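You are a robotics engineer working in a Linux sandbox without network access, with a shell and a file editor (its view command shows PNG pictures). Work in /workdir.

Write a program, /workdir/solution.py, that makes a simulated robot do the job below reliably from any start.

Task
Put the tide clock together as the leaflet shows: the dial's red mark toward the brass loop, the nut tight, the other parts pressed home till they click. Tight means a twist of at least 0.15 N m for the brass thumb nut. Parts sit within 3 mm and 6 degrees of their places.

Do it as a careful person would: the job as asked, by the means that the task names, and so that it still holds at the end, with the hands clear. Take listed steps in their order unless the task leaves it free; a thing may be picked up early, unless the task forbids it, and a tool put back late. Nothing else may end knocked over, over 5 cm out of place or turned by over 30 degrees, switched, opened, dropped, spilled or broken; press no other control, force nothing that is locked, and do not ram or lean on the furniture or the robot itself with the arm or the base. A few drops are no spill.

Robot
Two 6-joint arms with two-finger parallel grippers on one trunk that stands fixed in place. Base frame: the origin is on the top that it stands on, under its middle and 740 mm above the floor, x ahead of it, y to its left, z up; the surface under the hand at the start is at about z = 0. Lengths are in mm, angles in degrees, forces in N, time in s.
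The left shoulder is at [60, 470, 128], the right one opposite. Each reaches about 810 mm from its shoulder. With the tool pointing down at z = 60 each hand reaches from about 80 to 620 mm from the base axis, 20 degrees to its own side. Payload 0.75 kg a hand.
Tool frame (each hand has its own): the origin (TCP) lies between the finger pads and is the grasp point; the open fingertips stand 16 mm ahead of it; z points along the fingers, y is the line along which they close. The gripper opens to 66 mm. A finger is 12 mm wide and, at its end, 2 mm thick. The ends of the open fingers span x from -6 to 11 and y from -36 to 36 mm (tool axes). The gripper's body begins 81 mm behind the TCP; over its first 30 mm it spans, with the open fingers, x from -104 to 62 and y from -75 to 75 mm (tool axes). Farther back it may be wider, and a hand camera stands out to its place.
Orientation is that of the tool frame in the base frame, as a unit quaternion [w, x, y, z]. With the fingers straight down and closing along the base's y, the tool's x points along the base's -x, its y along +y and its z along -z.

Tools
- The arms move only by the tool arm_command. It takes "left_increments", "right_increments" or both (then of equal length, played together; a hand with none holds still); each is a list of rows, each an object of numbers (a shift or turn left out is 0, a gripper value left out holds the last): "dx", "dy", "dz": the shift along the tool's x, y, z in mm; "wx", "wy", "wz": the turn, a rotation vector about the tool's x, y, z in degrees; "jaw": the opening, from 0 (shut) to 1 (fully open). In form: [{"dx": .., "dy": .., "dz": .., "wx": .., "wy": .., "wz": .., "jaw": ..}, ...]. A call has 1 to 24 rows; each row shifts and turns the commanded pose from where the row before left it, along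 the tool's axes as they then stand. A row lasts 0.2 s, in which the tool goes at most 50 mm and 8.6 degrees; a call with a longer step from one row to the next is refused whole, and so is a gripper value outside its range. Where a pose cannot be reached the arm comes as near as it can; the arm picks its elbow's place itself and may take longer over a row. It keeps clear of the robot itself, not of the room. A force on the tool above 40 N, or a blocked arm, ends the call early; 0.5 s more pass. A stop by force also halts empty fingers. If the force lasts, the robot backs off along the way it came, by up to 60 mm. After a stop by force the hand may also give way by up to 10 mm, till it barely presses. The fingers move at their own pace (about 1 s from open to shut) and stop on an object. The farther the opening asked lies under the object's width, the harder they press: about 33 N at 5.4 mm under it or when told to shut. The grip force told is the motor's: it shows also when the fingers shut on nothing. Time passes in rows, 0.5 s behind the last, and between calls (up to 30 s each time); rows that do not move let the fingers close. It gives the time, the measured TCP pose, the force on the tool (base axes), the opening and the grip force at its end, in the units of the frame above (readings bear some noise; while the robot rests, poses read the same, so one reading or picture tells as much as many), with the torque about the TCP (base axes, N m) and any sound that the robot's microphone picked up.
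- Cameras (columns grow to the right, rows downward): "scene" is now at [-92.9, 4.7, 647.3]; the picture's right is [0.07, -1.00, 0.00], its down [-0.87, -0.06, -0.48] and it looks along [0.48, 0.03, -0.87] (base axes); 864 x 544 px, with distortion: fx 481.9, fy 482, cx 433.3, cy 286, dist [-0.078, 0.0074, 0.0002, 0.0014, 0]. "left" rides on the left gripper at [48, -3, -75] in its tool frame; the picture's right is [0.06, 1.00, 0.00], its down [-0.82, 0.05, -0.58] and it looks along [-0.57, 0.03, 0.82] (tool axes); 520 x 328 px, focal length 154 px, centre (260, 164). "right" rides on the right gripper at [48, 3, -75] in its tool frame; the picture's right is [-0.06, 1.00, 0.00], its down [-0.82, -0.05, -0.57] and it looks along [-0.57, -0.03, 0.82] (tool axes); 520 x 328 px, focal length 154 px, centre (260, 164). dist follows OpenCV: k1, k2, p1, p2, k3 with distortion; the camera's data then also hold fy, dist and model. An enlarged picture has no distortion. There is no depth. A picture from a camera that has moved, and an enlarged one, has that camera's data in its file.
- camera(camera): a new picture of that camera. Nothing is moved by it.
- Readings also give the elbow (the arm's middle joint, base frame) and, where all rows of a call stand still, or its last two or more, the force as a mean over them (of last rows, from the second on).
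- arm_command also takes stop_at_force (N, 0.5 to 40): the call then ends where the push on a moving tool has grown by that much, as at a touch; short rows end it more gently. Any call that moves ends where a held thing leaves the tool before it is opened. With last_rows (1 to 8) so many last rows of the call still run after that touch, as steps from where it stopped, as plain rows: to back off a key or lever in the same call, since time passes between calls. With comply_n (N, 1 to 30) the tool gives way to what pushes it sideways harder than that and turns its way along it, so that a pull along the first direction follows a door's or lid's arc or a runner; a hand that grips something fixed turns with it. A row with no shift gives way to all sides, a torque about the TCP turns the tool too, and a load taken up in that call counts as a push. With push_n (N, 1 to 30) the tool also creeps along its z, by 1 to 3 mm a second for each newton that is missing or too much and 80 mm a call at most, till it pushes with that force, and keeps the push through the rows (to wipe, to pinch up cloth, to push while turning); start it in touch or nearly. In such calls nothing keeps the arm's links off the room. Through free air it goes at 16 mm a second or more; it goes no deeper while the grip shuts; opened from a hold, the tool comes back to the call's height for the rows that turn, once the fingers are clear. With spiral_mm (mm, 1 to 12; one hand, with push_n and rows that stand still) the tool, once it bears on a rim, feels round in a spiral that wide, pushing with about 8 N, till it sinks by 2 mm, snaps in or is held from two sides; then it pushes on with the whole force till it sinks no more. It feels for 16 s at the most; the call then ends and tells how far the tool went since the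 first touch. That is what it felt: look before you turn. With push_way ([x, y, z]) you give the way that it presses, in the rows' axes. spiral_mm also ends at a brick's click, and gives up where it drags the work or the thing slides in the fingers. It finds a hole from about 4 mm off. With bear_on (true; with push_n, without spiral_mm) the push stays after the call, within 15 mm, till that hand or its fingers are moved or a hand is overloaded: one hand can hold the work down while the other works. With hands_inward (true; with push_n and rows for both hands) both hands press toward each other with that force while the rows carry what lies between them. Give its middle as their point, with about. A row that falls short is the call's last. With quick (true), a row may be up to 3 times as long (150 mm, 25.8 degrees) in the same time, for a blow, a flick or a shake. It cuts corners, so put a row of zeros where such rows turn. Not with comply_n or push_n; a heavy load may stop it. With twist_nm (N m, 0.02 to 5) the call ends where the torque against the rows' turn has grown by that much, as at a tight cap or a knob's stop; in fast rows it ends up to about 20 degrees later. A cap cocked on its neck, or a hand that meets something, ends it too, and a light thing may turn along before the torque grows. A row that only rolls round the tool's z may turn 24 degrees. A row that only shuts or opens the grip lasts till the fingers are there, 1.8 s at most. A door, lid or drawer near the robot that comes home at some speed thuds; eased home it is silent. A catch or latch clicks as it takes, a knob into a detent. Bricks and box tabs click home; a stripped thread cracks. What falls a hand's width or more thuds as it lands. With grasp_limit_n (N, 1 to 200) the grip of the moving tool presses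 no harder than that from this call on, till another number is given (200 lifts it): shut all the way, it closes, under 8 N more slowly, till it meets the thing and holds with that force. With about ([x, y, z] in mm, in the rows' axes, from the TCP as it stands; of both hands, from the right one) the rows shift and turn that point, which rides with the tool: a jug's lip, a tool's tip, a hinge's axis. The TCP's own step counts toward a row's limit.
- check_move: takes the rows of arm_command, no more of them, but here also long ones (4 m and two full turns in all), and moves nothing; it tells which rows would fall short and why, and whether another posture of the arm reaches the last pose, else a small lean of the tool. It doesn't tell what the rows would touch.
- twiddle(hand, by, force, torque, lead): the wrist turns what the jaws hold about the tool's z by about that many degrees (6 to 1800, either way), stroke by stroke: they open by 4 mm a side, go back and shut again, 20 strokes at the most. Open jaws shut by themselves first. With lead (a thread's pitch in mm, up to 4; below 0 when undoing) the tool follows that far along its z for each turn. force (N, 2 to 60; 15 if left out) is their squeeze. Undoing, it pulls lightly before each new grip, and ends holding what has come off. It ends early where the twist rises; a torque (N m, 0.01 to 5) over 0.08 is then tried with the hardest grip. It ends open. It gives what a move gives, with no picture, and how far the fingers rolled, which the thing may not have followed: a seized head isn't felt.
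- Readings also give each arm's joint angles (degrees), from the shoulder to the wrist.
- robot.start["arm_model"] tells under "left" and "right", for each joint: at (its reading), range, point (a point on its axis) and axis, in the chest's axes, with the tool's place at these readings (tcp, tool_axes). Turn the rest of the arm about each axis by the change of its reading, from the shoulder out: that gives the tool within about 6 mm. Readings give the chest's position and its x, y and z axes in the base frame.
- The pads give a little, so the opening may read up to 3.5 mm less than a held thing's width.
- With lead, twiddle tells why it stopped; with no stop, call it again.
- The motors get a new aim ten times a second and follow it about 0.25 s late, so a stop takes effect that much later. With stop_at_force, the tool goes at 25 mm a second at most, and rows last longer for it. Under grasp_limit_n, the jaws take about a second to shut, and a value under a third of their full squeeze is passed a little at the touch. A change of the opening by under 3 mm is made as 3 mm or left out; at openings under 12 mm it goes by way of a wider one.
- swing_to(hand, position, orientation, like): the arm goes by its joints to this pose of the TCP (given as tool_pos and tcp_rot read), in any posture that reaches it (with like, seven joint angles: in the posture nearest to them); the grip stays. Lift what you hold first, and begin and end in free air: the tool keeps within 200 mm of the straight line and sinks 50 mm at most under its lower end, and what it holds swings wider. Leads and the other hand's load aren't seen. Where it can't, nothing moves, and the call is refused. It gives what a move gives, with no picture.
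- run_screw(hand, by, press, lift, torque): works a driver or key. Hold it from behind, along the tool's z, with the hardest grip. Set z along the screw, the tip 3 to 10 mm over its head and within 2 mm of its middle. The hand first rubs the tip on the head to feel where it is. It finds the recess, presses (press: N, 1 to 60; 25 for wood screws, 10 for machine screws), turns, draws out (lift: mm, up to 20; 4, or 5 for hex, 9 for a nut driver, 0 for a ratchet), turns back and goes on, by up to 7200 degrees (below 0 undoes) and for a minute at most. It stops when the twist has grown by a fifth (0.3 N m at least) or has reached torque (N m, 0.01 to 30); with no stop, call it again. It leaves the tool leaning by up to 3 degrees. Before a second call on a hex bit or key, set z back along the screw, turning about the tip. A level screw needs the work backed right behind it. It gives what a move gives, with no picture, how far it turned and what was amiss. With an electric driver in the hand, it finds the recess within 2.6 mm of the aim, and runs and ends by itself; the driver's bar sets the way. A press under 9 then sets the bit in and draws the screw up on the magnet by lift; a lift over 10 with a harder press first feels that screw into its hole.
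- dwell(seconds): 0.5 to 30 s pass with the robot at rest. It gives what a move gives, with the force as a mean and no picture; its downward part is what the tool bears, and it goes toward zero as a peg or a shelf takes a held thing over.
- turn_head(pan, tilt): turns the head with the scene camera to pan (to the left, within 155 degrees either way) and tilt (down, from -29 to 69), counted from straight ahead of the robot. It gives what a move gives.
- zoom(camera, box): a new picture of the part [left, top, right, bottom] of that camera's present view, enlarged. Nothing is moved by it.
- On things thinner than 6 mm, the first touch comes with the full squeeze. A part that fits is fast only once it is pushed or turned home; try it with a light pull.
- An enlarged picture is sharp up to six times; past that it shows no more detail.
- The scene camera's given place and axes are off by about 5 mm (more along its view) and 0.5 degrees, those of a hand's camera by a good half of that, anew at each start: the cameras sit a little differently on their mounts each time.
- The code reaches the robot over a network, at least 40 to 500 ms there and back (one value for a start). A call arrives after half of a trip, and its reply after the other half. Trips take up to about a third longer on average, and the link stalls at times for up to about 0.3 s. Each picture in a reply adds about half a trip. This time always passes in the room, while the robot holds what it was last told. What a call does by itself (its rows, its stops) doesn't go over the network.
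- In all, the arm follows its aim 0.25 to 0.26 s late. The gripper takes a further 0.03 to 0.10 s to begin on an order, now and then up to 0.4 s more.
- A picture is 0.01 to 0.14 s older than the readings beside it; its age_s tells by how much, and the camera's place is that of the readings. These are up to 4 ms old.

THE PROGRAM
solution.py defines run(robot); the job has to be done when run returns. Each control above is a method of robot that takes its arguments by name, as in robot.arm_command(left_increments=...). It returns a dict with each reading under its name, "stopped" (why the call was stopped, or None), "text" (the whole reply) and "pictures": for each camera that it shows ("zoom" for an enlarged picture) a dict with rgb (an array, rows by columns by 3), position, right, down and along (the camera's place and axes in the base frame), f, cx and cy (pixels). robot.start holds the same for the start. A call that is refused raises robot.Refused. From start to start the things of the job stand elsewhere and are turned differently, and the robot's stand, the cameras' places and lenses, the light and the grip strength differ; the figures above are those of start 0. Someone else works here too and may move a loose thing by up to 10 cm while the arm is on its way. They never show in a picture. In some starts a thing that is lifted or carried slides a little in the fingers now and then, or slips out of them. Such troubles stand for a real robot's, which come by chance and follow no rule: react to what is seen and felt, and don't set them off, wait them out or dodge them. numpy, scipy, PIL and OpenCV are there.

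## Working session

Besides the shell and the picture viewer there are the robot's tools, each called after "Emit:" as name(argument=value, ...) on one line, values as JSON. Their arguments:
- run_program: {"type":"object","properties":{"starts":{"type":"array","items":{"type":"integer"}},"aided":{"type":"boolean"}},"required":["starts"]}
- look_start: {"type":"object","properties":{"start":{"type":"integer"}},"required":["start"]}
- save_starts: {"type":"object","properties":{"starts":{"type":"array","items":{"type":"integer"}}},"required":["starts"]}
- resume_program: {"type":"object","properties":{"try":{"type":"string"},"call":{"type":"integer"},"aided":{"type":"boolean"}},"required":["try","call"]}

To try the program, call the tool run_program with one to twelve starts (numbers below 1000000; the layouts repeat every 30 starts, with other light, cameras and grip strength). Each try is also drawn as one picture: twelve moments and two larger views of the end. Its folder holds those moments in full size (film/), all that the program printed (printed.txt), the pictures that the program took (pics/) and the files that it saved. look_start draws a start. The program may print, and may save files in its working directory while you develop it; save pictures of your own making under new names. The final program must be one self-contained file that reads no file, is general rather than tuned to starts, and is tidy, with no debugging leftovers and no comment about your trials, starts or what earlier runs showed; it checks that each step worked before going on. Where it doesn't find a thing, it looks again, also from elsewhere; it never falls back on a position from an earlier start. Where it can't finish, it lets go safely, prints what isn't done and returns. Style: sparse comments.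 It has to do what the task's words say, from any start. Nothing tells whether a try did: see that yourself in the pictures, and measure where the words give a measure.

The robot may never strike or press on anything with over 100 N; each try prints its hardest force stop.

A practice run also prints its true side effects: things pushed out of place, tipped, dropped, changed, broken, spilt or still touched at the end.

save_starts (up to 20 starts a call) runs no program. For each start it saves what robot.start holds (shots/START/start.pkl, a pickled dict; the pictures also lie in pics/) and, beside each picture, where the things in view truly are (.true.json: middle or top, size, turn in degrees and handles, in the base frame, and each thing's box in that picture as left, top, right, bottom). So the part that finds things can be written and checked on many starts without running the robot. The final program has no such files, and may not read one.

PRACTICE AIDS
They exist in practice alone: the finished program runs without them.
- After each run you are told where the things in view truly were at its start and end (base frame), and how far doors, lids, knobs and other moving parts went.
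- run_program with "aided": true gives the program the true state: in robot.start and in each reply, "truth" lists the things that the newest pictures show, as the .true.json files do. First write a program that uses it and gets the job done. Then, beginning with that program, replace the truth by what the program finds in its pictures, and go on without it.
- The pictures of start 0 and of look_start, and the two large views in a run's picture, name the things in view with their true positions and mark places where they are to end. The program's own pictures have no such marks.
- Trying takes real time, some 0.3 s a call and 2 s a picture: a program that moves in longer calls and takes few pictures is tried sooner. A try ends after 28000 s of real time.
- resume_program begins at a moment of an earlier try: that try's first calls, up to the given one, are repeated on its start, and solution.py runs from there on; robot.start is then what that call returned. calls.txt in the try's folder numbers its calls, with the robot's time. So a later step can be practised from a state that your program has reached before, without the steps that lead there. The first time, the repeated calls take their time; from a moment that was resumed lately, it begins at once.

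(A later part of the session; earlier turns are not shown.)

```bash
cd /workdir && cat src/h_bench.py src/i_job.py
```

```text
# ---------------------------------------------------------------- looking

Miss = namedtuple("Miss", "aside height tilt yaw")


class Bench:
    """The robot and the kit, and what is known of where everything is."""
    PARK = {"left": (260, 360, 280), "right": (200, -300, 280)}
    PANS, TILT = (8, 36, -20), 62

    def __init__(self, robot):
        self.link, self.belief = Link(robot), Belief()
        self.arms = self.left, self.right = [Arm(self.link, self.belief, side) for side in ("left", "right")]
        for arm in self.arms:
            arm.eye, arm.gauged = Eye(self.link, self.belief, arm.side, arm), False
        self.scene, self.pan, self.table = Eye(self.link, self.belief, "scene"), None, None
        self.parts = [kind(self.belief) for kind in (Case, Cell, Movement, Dial, Nut, Hand, Rim)]
        self.case, self.cell, self.movement, self.dial, self.nut, self.hand, self.rim = self.parts

    def held(self, arm):
        return next((part for part in self.parts if part.parent is arm), None)

    def seat(self, part):
        T = self.case.T @ frame(part.seat)
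        if part in (self.dial, self.nut, self.hand):
            T[:2, 3] = self.movement.T[:2, 3]
        return T

    def miss(self, part):
        T = inv(self.seat(part)) @ part.T
        tilt = np.degrees(np.arcsin(abs(T[2, 0]))) if part is self.cell else tilt_of(T)
        yaw = wrap(np.degrees(np.arctan2(T[1, 0], T[0, 0])), part.period) if part.period else 0.0
        return Miss(np.hypot(*T[:2, 3]), T[2, 3], tilt, yaw)

    def placed(self, part):
        """Whether a part lies on its seat, or is ready to be made fast there."""
        miss = self.miss(part)
        return part.known and miss.aside < 2.5 and abs(miss.height) < part.rest + 2 and miss.tilt < 5 and abs(miss.yaw) < 3.5

    def in_case(self, part):
        return np.linalg.norm((part.T - self.case.T)[:2, 3]) < 85

    def rise(self, arm, z=95.0):
        if arm.T[2, 3] < z - 10:
            arm.go(arm.within_reach(raised(arm.T, z - arm.T[2, 3])))

    def fly(self, arm, goal):
        """Goes over the things on the table to goal, or as near to it as the arm reaches."""
        self.rise(arm)
        arm.go(arm.within_reach(goal))

    def park(self, *arms):
        for arm in arms:
            if not self.held(arm) and np.linalg.norm(arm.T[:3, 3] - self.PARK[arm.side]) > 40:
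                self.rise(arm, 120)
                arm.go(down(self.PARK[arm.side], 0))
                if arm.opening < arm.JAW - 3:
                    arm.jaws(arm.JAW)

    def masked(self, eye, view):
        for arm in self.arms:
            if view and eye.arm in (None, arm):
                opening = self.held(arm).width if self.held(arm) else arm.opening
                for hull in [apply(arm.T, P) for P in finger_hulls(opening)] + ([] if eye.arm else arm.hulls()):
                    view.blank(hull)
        return view

    def others(self, part):
        return [(other.shape, other.T) for other in self.parts if other is not part and other.known]

    def ground(self, P, part):
        """The height of what lies under the points P, apart from part."""
        return np.max([np.zeros(len(P))] + [shape.top(apply(inv(T), P)) + T[2, 3] for shape, T in self.others(part)], axis=0)

    def resting(self, part, xy, yaw):
        """The pose in which a part would lie at xy, on the table or on other parts."""
        T = frame((*xy, part.foot), yaw=yaw)
        if part.handled and np.linalg.norm(xy - self.seat(part)[:2, 3]) < 4:
            return frame((*xy, self.seat(part)[2, 3] + part.rest), yaw=yaw)
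        P = apply(T, part.sole)
        heights = self.ground(P, part)
        if part is self.case or not heights.any():
            return T
        plane = np.c_[P[:, :2] - xy, np.ones(len(P))]
        a, b, c = linprog((0, 0, 1), -plane, -heights, bounds=[(-0.6, 0.6), (-0.6, 0.6), (None, None)]).x
        return nudged(T, np.r_[0, 0, c, np.arctan(b), -np.arctan(a), 0])

    def lay(self, part, T, xy, yaw):
        """Takes a part to lie at about T: flat on the table, or, if it was lost, in any way and riding on the case."""
        yaw, part.known = yaw if part.period or tilt_of(T) > 50 else 0.01, True
        if part.handled:
            part.put(inv(self.case.T) @ T, spread(xy, 3, 6, yaw), self.case)
        else:
            part.put(frame((*T[:2, 3], part.foot), yaw=yaw_of(T)), spread(xy, 0.15, 0.05, yaw))

    def measure(self, eye, view, part):
        """Fits a part in a view, searching as widely as its pose is in doubt."""
        view.T = eye.T
        cov, others, starts = self.belief.doubt(part, eye), self.others(part), [part.T]
        size, way = np.linalg.eigh(cov[3:, 3:])
        slide = cov[0, 0] + cov[1, 1]
        for k in (2, 1):
            sigma = np.sqrt(size[k])
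            span = min(2.5 * sigma, np.pi)
            n = min(int(span * part.radius / 2.5), 70 // len(starts), 70 if sigma > 0.3 else 4)
            nudge = cov[:, 3:] @ way[:, k] / size[k]
            starts = [nudged(T, i * nudge * span / (n + 0.5)) for T in starts for i in range(-n, n + 1)]
            slide -= (n > 0) * size[k] * nudge[:2] @ nudge[:2]
        reach = max(3 * np.sqrt(max(slide, 0)), 2.5)
        tries = search(view, part.shape, [part.T], reach, others)[:1] if reach > 2.5 else [part.T]
        if len(starts) > 1:
            tries += search(view, part.shape, starts, reach, others)[:3]
        if cov[2, 2] > 2 and eye.arm:
            tries += [nudged(part.T, cov[2] * k / np.sqrt(cov[2, 2])) for k in (-2, -1.3, -0.6, 0.6, 1.3)]
        fits = [fit(view, part.shape, T, part.T, cov, others) for T in tries]
        for found in fits:
            found.merit -= 0.3 * self.belief.surprise(part, eye, found)
        return max(fits, key=lambda found: found.merit)

    def match(self, eye, view, part, slips=()):
        """Learns a part's pose from a view, if need be with one of the slips; gives the fit, or None."""
        before, options = self.belief.P, []
        for slip in (np.zeros(6), *slips):
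            self.belief.P = before.copy()
            part.shake(slip, PINCH)
            found = self.measure(eye, view, part)
            # A slip has to be borne out the more, the poorer the fit is, and most so if it is sideways.
            proof = np.count_nonzero(slip) + slip.any() * (2 + (30 + 20 * slip[0]) * max(0.8 - found.support, 0))
            options.append((found.merit - proof, self.belief.P, found))
            if not proof and found.support > 0.88 and self.belief.surprise(part, eye, found) < 15:
                break
        _, self.belief.P, found = max(options, key=lambda option: option[0])
        turned = self.belief.doubt(part, eye)[5, 5] > 0.3 and part.period
        if (found.support < 0.5 or len(found.met) < 20 or found.share(part.mark, unseen=not turned) < 0.25
                or self.belief.surprise(part, eye, found) > 40):
            self.belief.P = before
            return None
        self.belief.learn(part, eye, found)
        return found

    def look(self, eye, part, *also, slips=()):
        """Looks at a part, and at others in the same picture."""
        margin = (10 if slips else 6) + 2 * np.sqrt(np.trace(self.belief.doubt(part, eye)[:3, :3]))
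        view = self.masked(eye, eye.zoom(part.hull(), margin))
        found = view and self.match(eye, view, part, slips)
        for other in also if found else ():
            self.match(eye, view, other)
        return found

    def find(self, eye, part, *also):
        """Like look, but allows that the part has been pushed a little, or that the case has turned."""
        before, body = self.belief.P.copy(), self.case if part.fast else part
        shakes = [np.zeros(6), spread(5, 3, 4, 6) if body.parent else spread(6, 0, 0, 6)]
        for sigma in shakes + [spread(0, 0, 0, 100)] * (body is self.case):
            body.shake(sigma)
            found = self.look(eye, part, *also)
            if found:
                return found
        self.belief.P = before
        return None

    def find_case(self, eye):
        """Finds the case, by the dial once that is on."""
        if self.dial.fast:
            return self.find(eye, self.dial, self.case)
        return self.find(eye, self.case, *[self.movement] * self.movement.fast)

    def chart(self, eye):
        return Map(self.masked(eye, eye.picture()))

    def turn_head(self, pan):
        if pan != self.pan:
            self.link("turn_head", pan=pan, tilt=self.TILT)
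            self.pan = pan
        self.table = self.chart(self.scene)

    def places(self, table, part):
        """Where the colours of a view suggest a part."""
        taken = [other.points() for other in self.parts if other.known and not other.parent]
        for xy in table.candidates(part.rings, taken):
            ray = ((z, table.point(xy, part.level + z)[:2]) for z in range(40, -1, -4))
            yield next(at for z, at in ray if self.resting(part, at, 0)[2, 3] > z + part.foot - 2)

    def inspect(self, eye, part, xy):
        """Searches round xy for a part; gives how well it matches, and its pose."""
        step = 150 / part.radius
        self.lay(part, self.resting(part, xy, 0), 10, 1)
        reach = 12 + np.sqrt(np.trace(self.belief.doubt(part, eye)[:2, :2]))
        view = self.masked(eye, eye.zoom(part.hull(), reach))
        if not view:
            return 0.0, None
        ways, matches = [[self.resting(part, xy, yaw) for yaw in np.arange(0, part.period or 1, step)]], []
        for turn in part.tumbles if part.handled else ():
            p = np.r_[xy, np.median(self.ground(apply(frame((*xy, 0)), part.sole), part))]
            ways.append([frame(p, yaw=yaw) @ part.lying(rot(np.radians(turn))) for yaw in np.arange(0, 360, step)])
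        for starts in ways:
            self.lay(part, search(view, part.shape, starts, reach, self.others(part))[0], 3, step)
            found = self.measure(eye, view, part)
            mark = found.share(part.mark, unseen=part.handled * (found.support - 0.35))
            matches.append((min(found.support, 0.25 + mark) * min(len(found.met) / 50, 1), found.T))
        return max(matches, key=lambda match: match[0])

    def survey(self, eye, table, part):
        """Looks for a part all over the table, and for a lost one also where it was and in the case."""
        part.known, best, last = False, (0.6, None), part.T
        likely, inside, there = list(self.places(table, part)), [], apply(last, part.middle)[:2]
        if part.handled:
            likely = sorted(likely + [there, self.seat(part)[:2, 3]], key=lambda xy: np.linalg.norm(xy - there))
            inside = [self.case.T[:2, 3] + xy for xy in product(range(-60, 61, 30), repeat=2) if 0 < np.hypot(*xy) < 70]
        for places in (likely, inside if part.radius < 60 else []):
            for xy in places if best[0] < 0.7 else ():
                score, T = self.inspect(eye, part, xy)
                score -= part.handled * np.linalg.norm(xy - there) / 3000 + 0.05 * min(len(part.failed_at(xy)), 3)
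                best = max(best, (score, T), key=lambda match: match[0])
                if best[0] > 0.8:
                    break
        self.lay(part, last if best[1] is None else best[1], 10, 2)
        part.known = best[1] is not None and bool(self.look(eye, part))
        if part is self.nut and part.T[:3, 2] @ last[:3, 2] < -0.5:
            part.turn_over()
        return part.known

    def viewpoints(self):
        """One view of the table after another, first from the head and then from the hands."""
        for pan in self.PANS:
            self.turn_head(pan)
            yield self.scene, self.table
        self.turn_head(self.PANS[0])
        for arm, places in zip(self.arms, ([(170, 130), (310, 230), (330, 430)], [(170, -130), (300, -130)])):
            if self.case.known:
                places.insert(0, self.case.T[:2, 3] + 35 * unit(arm.shoulder[:2, 3] - self.case.T[:2, 3]))
            for xy in places if not any(map(self.held, self.arms)) else ():
                self.fly(arm, arm.hover((*xy, 150)))
                yield arm.eye, self.chart(arm.eye)
            self.park(arm)

    def locate(self, part):
        if part.known and (self.find_case(self.scene) if part is self.case else self.find(self.scene, part)):
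            return
        if not any(self.survey(eye, table, part) for eye, table in self.viewpoints()):
            raise Trouble(f"the {part.name} can't be found")
        self.park(*self.arms)

    def gauge(self, arm):
        """Learns an arm's errors by looking at one thing in several postures."""
        part = self.rim if arm is self.right and self.rim.known and not self.rim.parent else self.case
        centre = part.T[:3, 3] * (1, 1, 0)
        way = (arm.shoulder[:3, 3] - centre) * (1, 1, 0)
        near = max(np.linalg.norm(way) - 520, 0)
        for twist, back, z in ((-30, 35, 130), (70, 30, 110), (-130, 15, 105)):
            self.fly(arm, arm.hover(centre + unit(way) * max(back, near) + Z * z, twist))
            if not (self.find_case(arm.eye) if part is self.case else self.find(arm.eye, part)):
                part.known = False
                raise Trouble(f"the {part.name} isn't where it was")
        arm.gauged = True


# ---------------------------------------------------------------- planning

Plan = namedtuple("Plan", "cost arm grip target")
NO_PLAN = Plan(np.inf, None, None, None)


class Planner(Bench):
    """Chooses arms, grips and places to put things down."""
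    BODY = [(x, y, -81) for x in (-104, -21, 62) for y in (-75, 0, 75)]
    MAST, RIGHTING = (-20, 0), 84
    room = None

    def effort(self, arm, T, twist=0.0):
        """How awkward a pose is: twisted, stretched, or with the gripper's body close to something."""
        body = apply(T, self.BODY)
        q = arm.joints(T) if body[:, 2].min() > 34 else None
        if q is None:
            return np.inf
        roll = arm.sense * np.degrees(q[5])
        crowd = [max(room - np.linalg.norm(body[:, :2] - xy, axis=1).min(), 0) / 10
                 for xy, room in ((arm.shoulder[:2, 3], 90), (self.MAST, 60))]
        for part in self.parts if body[:, 2].min() < 90 else ():
            over = np.linalg.norm(body[:, :2] - part.T[:2, 3], axis=1) < part.radius + 20
            if part.known and part.parent is not arm and over.any():
                crowd.append(max(part.points()[:, 2].max() + 32 - body[over, 2].min(), 0) / 4)
        return ((roll - twist) / 120) ** 2 + (roll / 160) ** 8 + (max(arm.span(T) - 560, 0) / 20) ** 2 + np.square(crowd).sum()

    def squeeze(self, arm, T):
        """How little room the robot's own body leaves the gripper at T."""
        way = min((np.r_[xy - T[:2, 3], 0] for xy in (arm.shoulder[:2, 3], self.MAST)), key=np.linalg.norm)
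        if np.linalg.norm(way) > 220:
            return 0.0
        return next((cost for room, cost in ((10, 0), (4, 6), (0, 20)) if arm.clears(frame(room * unit(way)) @ T)), np.inf)

    def cramp(self, part, T):
        """How little room the open fingers have round a part with the tool at T, as seen and as felt."""
< truncated lines 296-418 >
...    beyond = part.T[0, 3] - self.case.T[0, 3]
        if beyond > 20:
            self.fly(arm, frame(-X * beyond) @ arm.T)
        self.fly(arm, part.aloft(target) @ inv(part.local))

    def lower(self, arm, goal, tip=np.eye(4), floor=-2.0):
        """Steps tip down over goal until it meets something or is at floor; gives its height."""
        stuck, clicks, heights = 0, self.link.clicks, [offset(arm.T @ tip, goal)[2]]
        while stuck < 2 and heights[-1] > floor + 0.8 and self.link.clicks == clicks and len(heights) < 40:
            arm.step(raised(goal, max(min(heights) - 2.5, floor)), tip)
            heights.append(offset(arm.T @ tip, goal)[2])
            stuck = stuck + 1 if arm.force[2] > 3.5 and heights[-2] - heights[-1] < 0.5 else 0
        return heights[-1]

    def set_down(self, arm, part, target):
        self.carry(arm, part, target)
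        clear = 7 if self.regard(arm, part) else 15
        arm.go(raised(target, clear) @ inv(part.local), 15)
        self.lower(arm, target, part.local, 6 - clear)
        T, part.handled = part.T, tilt_of(target) > 5
        arm.jaws(part.width + part.gap)
        self.lay(part, T, 2, 2)
        part.known = not part.handled
        arm.go(arm.within_reach(raised(arm.T, 20)), 8)
        if part is self.nut:
            # The dial is loose until the nut holds it, so it is checked again.
            self.dial.fast = False
            self.dial.shake(spread(0.1, 0, 0, 5))

    def sight(self, arm):
        """Finds the case from over it."""
        self.case.shake(spread(0.3, 0, 0, 0.3))
        if self.held(arm) is self.dial:
            return self.find(self.scene, self.case, self.dial)
        return self.find_case(arm.eye) or self.find_case(self.scene)

    def review(self, arm, part):
        if not (self.sight(arm) and self.regard(arm, part)):
            raise Trouble(f"the case or the {part.name} can't be made out")

    def approach(self, arm, part):
        """Brings a held part over the case, wherever that is by now; gives the turn in which it will go on."""
        for _ in range(3):
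            targets = [self.seat(part) @ turn for turn in part.turns()]
            costs = [self.effort(arm, raised(T, part.gates[0] + 2) @ inv(part.local), part.twist)
                     + self.swing(part.local, part.T, T) for T in targets]
            if not np.isfinite(min(costs)):
                break
            self.carry(arm, part, targets[np.argmin(costs)])
            if self.sight(arm):
                return part.turns()[np.argmin(costs)]
            self.fly(arm, arm.hover(self.WAIT[arm.side], arm.twist))
            self.locate(self.case)
        raise Trouble(f"the {part.name} can't be brought over the case as it is held")

    def insert(self, arm, part):
        """Sets a held part on its seat, feeling round a little if it catches."""
        turn, gates = self.approach(arm, part), part.gates
        self.regard(arm, part)
        arm.go(arm.within_reach(raised(self.seat(part) @ turn, gates[0] + 5) @ inv(part.local)), 20)
        for k in range(8):
            self.review(arm, part)
            aside = 0.45 * k ** 0.5 * (k > 1) * np.array([np.cos(2.4 * k), np.sin(2.4 * k), 0])
            goal = frame(aside) @ self.seat(part) @ turn
            for gate, floor in zip(gates, gates[1:] + (-2,)):
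                arm.settle(raised(goal, gate), part.local)
                height = self.lower(arm, goal, part.local, floor)
                if height > max(floor, part.rest) + part.slack and not self.link.clicks:
                    break
            else:
                return
            gates = (height + 2.5,) + tuple(gate for gate in part.gates if gate < height - 2)
            arm.glide(np.zeros(6))
            arm.step(raised(part.T, 2.5), part.local)
        raise Trouble(f"the {part.name} doesn't go onto its seat")

    def align(self, arm, part):
        """Turns a part on the spindle until it points to the loop."""
        for _ in range(4):
            self.review(arm, part)
            yaw = self.miss(part).yaw
            if abs(yaw) < 1.5:
                break
            arm.step(nudged(part.T, sigmas(rz=-yaw)), part.local)

    def mount(self, part, height, doubt):
        """Takes a part to lie in the case at a height over its seat."""
        T = inv(self.case.T) @ part.T
        local = frame((*T[:2, 3], part.seat[2] + height), yaw=np.degrees(np.arctan2(T[1, 0], T[0, 0])))
        part.put(local, spread(0.8, doubt, doubt, 1.5 if part.period else 0.01), self.case)

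    def release(self, arm, part):
        """Lets go of a part on its seat."""
        height = np.clip(self.miss(part).height, 0, part.rest)
        self.mount(part, *((0, 0.15) if self.link.clicks or not part.rest else (height, 1)))
        arm.glide(np.zeros(6))
        arm.jaws(part.width + part.gap)
        self.case.shake(spread(1.2, 0, 0, 1))

    def withdraw(self, arm, part):
        """Lifts the empty hand off the case and looks at the part that it has left there."""
        arm.go(arm.within_reach(raised(arm.T, 15)), 5)
        self.rise(arm, 100)
        arm.jaws(arm.JAW)
        if self.find_case(arm.eye) and not self.find(arm.eye, part):
            part.known = self.link.clicks > 0 or part in (self.case, self.nut)

    def recover(self):
        """Frees the hands after a step that went wrong."""
        for arm in self.arms:
            part = self.held(arm)
            if part and (self.link.clicks or self.placed(part)):
                self.release(arm, part)
                self.withdraw(arm, part)
            elif part and arm.opening < part.width - 6:
                part.put(part.T, spread(1, 1, 1, 1))
                part.known = False
                arm.jaws(part.width + part.gap)
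            elif part:
                arm.go(arm.within_reach(raised(arm.T, max(part.carry - part.T[2, 3], 0))), 8)
                targets = [target for spot in self.spots(part) for target in spot]
                self.set_down(arm, part, min(targets, key=lambda T: self.swing(part.local, part.T, T)
                                             + self.effort(arm, raised(T, 20) @ inv(part.local))))


# ---------------------------------------------------------------- the job

class Job(Handler):
    WOUND = 160.0
    idle = (0.05,)

    def push(self, arms, loads, depth):
        """Bears down harder and harder until something clicks or the hands have sunk by depth."""
        starts = [arm.T for arm in arms]
        for load, (arm, start) in product(loads, zip(arms, starts)):
            sunk = start[2, 3] - arm.T[2, 3]
            if self.link.clicks or sunk > depth:
                break
            arm.step(raised(start, -sunk - 0.7), load=load)

    def press(self, part):
        """Presses a placed part home with the fingertips; the rim needs a hand on either side."""
        top = part.T[:3, 3] + Z * part.top
        if part is self.rim:
            ways = [unit((arm.shoulder[:3, 3] - top) * (1, 1, 0)) for arm in self.arms]
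            way = unit(ways[0] - ways[1])
            hands = [(arm, pointing(top + 75 * out, np.degrees(np.arctan2(-out[1], -out[0])), 28))
                     for arm, out in ((self.right, -way), (self.left, way))]
        else:
            hands = [min(((arm, pointing(top, yaw_of(self.case.T) + yaw, lean)) for arm in self.arms
                          for yaw in range(0, 360, 90) for lean in part.leans),
                         key=lambda hand: self.effort(hand[0], raised(hand[1], 30)) + (180 - tilt_of(hand[1])) / 10)]
        arms = [arm for arm, _ in hands]
        for arm in arms:
            if not arm.gauged:
                self.gauge(arm)
                self.park(arm)
        for arm, T in hands:
            self.fly(arm, raised(T, 45))
            if not (self.sight(arm) and self.find(arm.eye, part)):
                raise Trouble(f"the {part.name} isn't where it was")
            T[:3, 3] += part.T[:3, 3] + Z * part.top - top
            arm.jaws(26 if part is self.movement else 0)
            arm.go(raised(T, 9), 10)
            arm.settle(raised(T, 3.5), within=0.7)
        for height, (arm, T) in product((1.5, 0, -1), hands):
            arm.step(raised(T, height))
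        self.push(arms, np.arange(5, 22, 3) if part is self.rim else np.arange(6, 31, 4), part.rest + 3)
        self.mount(part, *((0, 0.15) if self.link.clicks else (part.rest / 2, 1 + part.rest / 2)))
        for arm in arms:
            arm.glide(np.zeros(6))
        for arm in arms:
            arm.go(arm.within_reach(raised(arm.T, 20)), 8)
        self.park(*arms[:-1])
        self.withdraw(arms[-1], part)

    def take_nut(self, arm):
        """Winds the open hand back, notes the torque of the bare wrist, and grips the nut on the spindle."""
        arm.roll(-self.WOUND - 10 - arm.twist)
        for _ in range(2):
            arm.roll(4)
            self.idle += (arm.roll_torque,)
        if not (self.sight(arm) and self.find(arm.eye, self.nut)):
            raise Trouble("the nut isn't where it was")
        self.grasp(arm, self.nut, arm.hover(self.nut.T[:3, 3] + Z * (TIP[2] - 4), arm.twist) @ frame(-0.7 * X))

    def stroke(self, arm, height):
        """Turns the held nut, in small steps near the dial, and bears on it so that the case stands still."""
        arm.glide(np.zeros(6), load=12)
        top, twists = arm.T[2, 3], [0.0] * 8
        arm.roll(np.clip((height - 0.6) / self.nut.pitch * 360, 0, self.WOUND - arm.twist))
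        while arm.twist < self.WOUND - 5 and top - arm.T[2, 3] < 3 and not self.nut.fast:
            arm.roll(4 if max(twists[-2:]) > 0.09 else 10)
            twists.append(arm.roll_torque - np.mean(self.idle))
            self.nut.fast = any(np.mean(twists[-n:]) > tight for n, tight in ((1, 0.3), (2, 0.21), (8, 0.17)))

    def screw(self, arm):
        """Runs the held nut down until it is tight."""
        nut = self.nut
        for _ in range(20):
            height, start = min(self.miss(nut).height, nut.rest), arm.twist
            nut.threaded |= height > nut.rest / 2
            if not nut.threaded:
                nut.turn_over()
                raise Trouble("the nut slides over the thread, so it is upside down")
            if np.hypot(*nut.local[:2, 3]) < 2.2 and tilt_of(arm.T) > 176:
                self.stroke(arm, height)
            height = 0 if nut.fast else max(height - (arm.twist - start) / 360 * nut.pitch, 0)
            self.release(arm, nut)
            nut.put(inv(self.case.T) @ raised(self.seat(nut), height), spread(0.3, 0.3, 0.2, 0.01), self.case)
            self.dial.shake(spread(0.1, 0, 0, 1))
            if nut.fast or tilt_of(arm.T) < 174:
                return self.withdraw(arm, self.case)
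            self.take_nut(arm)
        raise Failure("the nut doesn't get tight")

    def fasten_nut(self):
        """Takes hold of a nut that is on the spindle already, and screws it down."""
        over = self.nut.T[:3, 3] + Z * 45
        arm = min(self.arms, key=lambda arm: self.effort(arm, arm.hover(over)))
        if not arm.gauged:
            self.gauge(arm)
        self.fly(arm, arm.hover(over + Z * 8, -self.WOUND))
        if not (self.sight(arm) and self.find(arm.eye, self.nut)):
            raise Trouble("the nut isn't where it was")
        arm.jaws(self.nut.width + self.nut.gap)
        arm.go(arm.hover(self.nut.T[:3, 3] + Z * (TIP[2] + 2), -self.WOUND), 10)
        self.take_nut(arm)
        self.screw(arm)

    def bring(self, part):
        """Takes a part to its seat, or sets it down so that it can be taken there."""
        self.room = self.table.room(part.points())
        direct = not (part.fallen or part is self.nut and self.in_case(part))
        plan = self.plan_to_seat(part, part.T) if direct else NO_PLAN
        relay = self.plan_relay(part, plan.cost - 6) if plan.cost > 9 else None
        if not (relay or plan.arm):
            part.fumbles.append(part.T)
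            raise Trouble(f"the {part.name} is out of reach")
        _, arm, G, target = relay or plan
        self.pick(arm, part, G)
        if relay:
            return self.set_down(arm, part, target)
        self.insert(arm, part)
        if part is self.nut:
            part.threaded = False
            return self.screw(arm)
        if isinstance(part, Pointer) and not self.link.clicks:
            self.align(arm, part)
        if part.clicks and part is not self.rim:
            self.push([arm], (5, 10, 14, 18, 21), max(self.miss(part).height, 1) + 2)
        self.release(arm, part)
        self.withdraw(arm, part)

    def advance(self, part):
        """Looks at how things stand and does the next thing toward making the part fast in its place."""
        self.recover()
        self.park(*self.arms)
        self.turn_head(self.pan)
        part.known &= len(part.fumbles) % 3 < 2
        if not part.known:
            self.locate(part)
        self.locate(self.case)
        if not part.parent or part is self.dial:
            self.locate(part)
        ready = part.parent is self.case and self.placed(part)
        if self.link.clicks if part.clicks else ready and part is self.dial:
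            part.fast = True
        elif not ready or part.presses == 2:
            part.presses = 0
            self.bring(part)
        elif part is self.nut:
            self.fasten_nut()
        else:
            part.presses += 1
            self.press(part)

    def prepare(self):
        self.park(*self.arms)
        for arm in self.arms:
            arm.eye.find_fingers()
        self.turn_head(self.PANS[0])
        for part in (self.case, self.dial, self.rim, self.movement, self.cell, self.hand, self.nut):
            self.survey(self.scene, self.table, part)

    def assemble(self):
        while not self.rim.fast:
            part = next(part for part in self.parts[1:] if not part.fast)
            part.tries += 1
            if part.tries > 24:
                raise Failure(f"the {part.name} could not be fitted")
            try:
                self.advance(part)
            except (Trouble, ValueError, cv2.error) as trouble:
                print(f"{part.name}: {trouble}")
            if part.fast:
                self.link.clicks = 0
            if self.dial.fast:
                self.case.close()

    def leave(self):
        """Frees and parks the hands, and tells how the job stands."""
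        for _ in range(3):
            try:
                self.recover()
                self.park(*self.arms)
                break
            except Trouble as trouble:
                print(trouble)
        undone = [part.name for part in self.parts[1:] if not (part.fast and self.placed(part))]
        print("Not done: " + ", ".join(undone) if undone else "The clock is together.")


def run(robot):
    job = Job(robot)
    try:
        job.prepare()
        job.assemble()
    except (Trouble, Failure) as trouble:
        print(trouble)
    job.leave()
```

```bash
cd /workdir && sed -n 36,170p src/i_job.py; grep -v "probe BAD\|check_move" runs/046_start159/log.txt | cut -c1-180 | grep -i "survey\|trouble\|inspect\|pick\|advance" | head -60; cat runs/046_start159/printed.txt
```

```text
    def cramp(self, part, T):
        """How little room the open fingers have round a part with the tool at T, as seen and as felt."""
        fingers = apply(T, [(x, side * (part.width / 2 + y), z) for side in SIDES for x in (-3, 9)
                            for y, z in ((1, 15), (part.gap / 2 + 3, 15), (part.gap / 2 + 10, 0), (part.gap / 2 + 17, -15))])
        cost = 2 * max((self.ground(fingers, part) - fingers[:, 2]).max(), 0)
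        cost += sum(4 * (failed[:3, 1] @ T[:3, 1]) ** 8 for failed in part.failed_at(part.T[:2, 3]))
        if T[2, 3] < 25:
            tips = apply(T, [(0, side * (part.width / 2 + 14), 10) for side in SIDES])
            cost += (np.maximum(16 - self.room[tuple(self.table.cells(tips).T)], 0) ** 2).sum() / 16
        return cost

    def swing(self, G, start, target):
        """The cost of turning a part that is held off its middle."""
        return (np.hypot(*G[:2, 3]) * wrap(yaw_of(target) - yaw_of(start)) / 4000) ** 2

    def plan(self, part, start, targets, clear):
        """The best way to take a part from start to one of the targets, coming in at the height clear over it."""
        best = NO_PLAN
        for arm in self.arms:
            known = {}
            for cost, G in part.grips():
                cost += self.effort(arm, raised(start @ G, 25)) + self.cramp(part, start @ G)
                if cost >= best.cost or arm.joints(start @ G) is None:
                    continue
                cost += self.squeeze(arm, start @ G)
                for target in targets:
                    goal = raised(target, clear) @ G
                    key = tuple(np.round(goal, 2).flat)
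                    if key not in known:
                        known[key] = self.effort(arm, goal, part.twist)
                    plan = Plan(cost + known[key] + self.swing(G, start, target), arm, G, target)
                    best = min(best, plan, key=lambda plan: plan.cost)
        return best

    def plan_to_seat(self, part, start):
        return self.plan(part, start, [self.seat(part) @ turn for turn in part.turns()], part.gates[0] + 6)

    def spots(self, part, righting=0):
        """Free places on the table, those that suit both arms first, each with the part's possible poses."""
        xy, spots = self.table.xy, []
        room = np.min([self.room * (np.abs(xy[..., 0] - 250) < 110)]
                      + [np.linalg.norm(xy - other.T[:2, 3], axis=-1) - other.radius
                         for other in self.parts if other is not part and other.known and not other.parent], axis=0)
        far = np.max([np.linalg.norm(xy - arm.shoulder[:2, 3], axis=-1) for arm in self.arms], axis=0)
        far[room < min(part.radius + 18, room.max())] = np.inf
        while len(spots) < 6 and np.isfinite(far.min()):
            at = xy[np.unravel_index(np.argmin(far), far.shape)]
            spots.append([frame((*at, 0), yaw=yaw) @ part.stance(righting) for yaw in range(0, 360, 20)])
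            far[np.linalg.norm(xy - at, axis=-1) < 50] = np.inf
        return spots

    def plan_relay(self, part, limit):
        """A first leg after which the part gets to its seat at a cost under limit, or is righted; else None."""
        best = None
        for targets in self.spots(part, 0 if self.in_case(part) else self.RIGHTING):
            first = self.plan(part, part.T, targets, 20)
            if first.cost < limit:
                total = first.cost + (0 if part.fallen else self.plan_to_seat(part, first.target).cost)
                if total < limit:
                    best, limit = first, total
            if limit < 5:
                break
        return best


# ---------------------------------------------------------------- handling

class Handler(Planner):
    """Picks parts up, carries them and sets them down."""
    WAIT = {"left": (230, 400, 115), "right": (200, -280, 115)}
    SLIPS = (sigmas(z=4), sigmas(x=4), sigmas(rx=5), sigmas(ry=8), sigmas(rz=7), sigmas(3, 0, 3, 3, 6, 5))

    def grasp(self, arm, part, T):
        """Shuts the fingers on a part at the tool pose T."""
        if not arm.settle(T, within=0.6) and np.linalg.norm(offset(T, arm.T)[:3]) > 2.5:
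            raise Trouble(f"the fingers don't get round the {part.name}")
        arm.jaws(0)
        if abs(arm.opening - part.width + 1) > 3.5:
            arm.jaws(part.width + part.gap)
            raise Trouble(f"the fingers missed the {part.name}")
        local = inv(arm.T) @ part.T
        if part is not self.rim:
            local[1, 3] = 0
        droop = frame(PINCH, rot(X * np.radians(part.droop) * np.sign(local[1, 3]))) @ frame(-PINCH)
        part.put(droop @ local, sigmas(0.4, 0.4, 0.2), arm)
        part.shake(1.5 * part.wobble, PINCH)
        part.handled = True

    def regard(self, arm, part):
        """Finds how a held part lies in the fingers now; says False if it can't be made out."""
        if arm.opening < part.width - 6:
            raise Trouble(f"the {part.name} has slipped out")
        part.shake(part.wobble, PINCH)
        eyes = [self.scene] * (part is self.rim) + [arm.eye]
        return any([self.look(eye, part, slips=self.SLIPS) for eye in eyes])

    def pick(self, arm, part, G):
        self.park(*[other for other in self.arms if other is not arm])
        if not arm.gauged:
            self.gauge(arm)
        part.fumbles.append(part.T @ G)
        self.fly(arm, part.aloft(part.T) @ G)
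        for height, pace in ((24, 25), (13 if part.parent else 5, 10)):
            if not self.find(arm.eye, part):
                part.known = part.handled and self.survey(arm.eye, self.chart(arm.eye), part)
                raise Trouble(f"the {part.name} isn't where it was")
            if height == 24:
                arm.jaws(part.width + (part.gap if part.parent else 16))
            arm.go(raised(part.T @ G, height), pace)
        if part.parent:
            arm.settle(raised(part.T @ G, 13), within=0.8)
            self.lower(arm, part.T @ G, floor=0.0)
        else:
            arm.step(raised(part.T @ G, 2))
        lift = part.gates[0] + 4 if part.parent else 25
        self.grasp(arm, part, part.T @ G)
        part.fumbles.clear()
        arm.go(arm.within_reach(raised(arm.T, lift)), 10)
        if not (self.regard(arm, part) or part.fallen):
            raise Trouble(f"the {part.name} can't be made out in the fingers")

    def carry(self, arm, part, target):
        """Takes a held part to a height over target, keeping away from what stands behind the case."""
        self.fly(arm, part.aloft(part.T) @ inv(part.local))
        beyond = part.T[0, 3] - self.case.T[0, 3]
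        if beyond > 20:
            self.fly(arm, frame(-X * beyond) @ arm.T)
        self.fly(arm, part.aloft(target) @ inv(part.local))

    def lower(self, arm, goal, tip=np.eye(4), floor=-2.0):
        """Steps tip down over goal until it meets something or is at floor; gives its height."""
        stuck, clicks, heights = 0, self.link.clicks, [offset(arm.T @ tip, goal)[2]]
        while stuck < 2 and heights[-1] > floor + 0.8 and self.link.clicks == clicks and len(heights) < 40:
            arm.step(raised(goal, max(min(heights) - 2.5, floor)), tip)
  ## survey scene  nut call 377 t 652
  ## pick left nut  call 418 t 652
  ## pick left nut  call 469 t 728
undone ['hand', 'rim']
```

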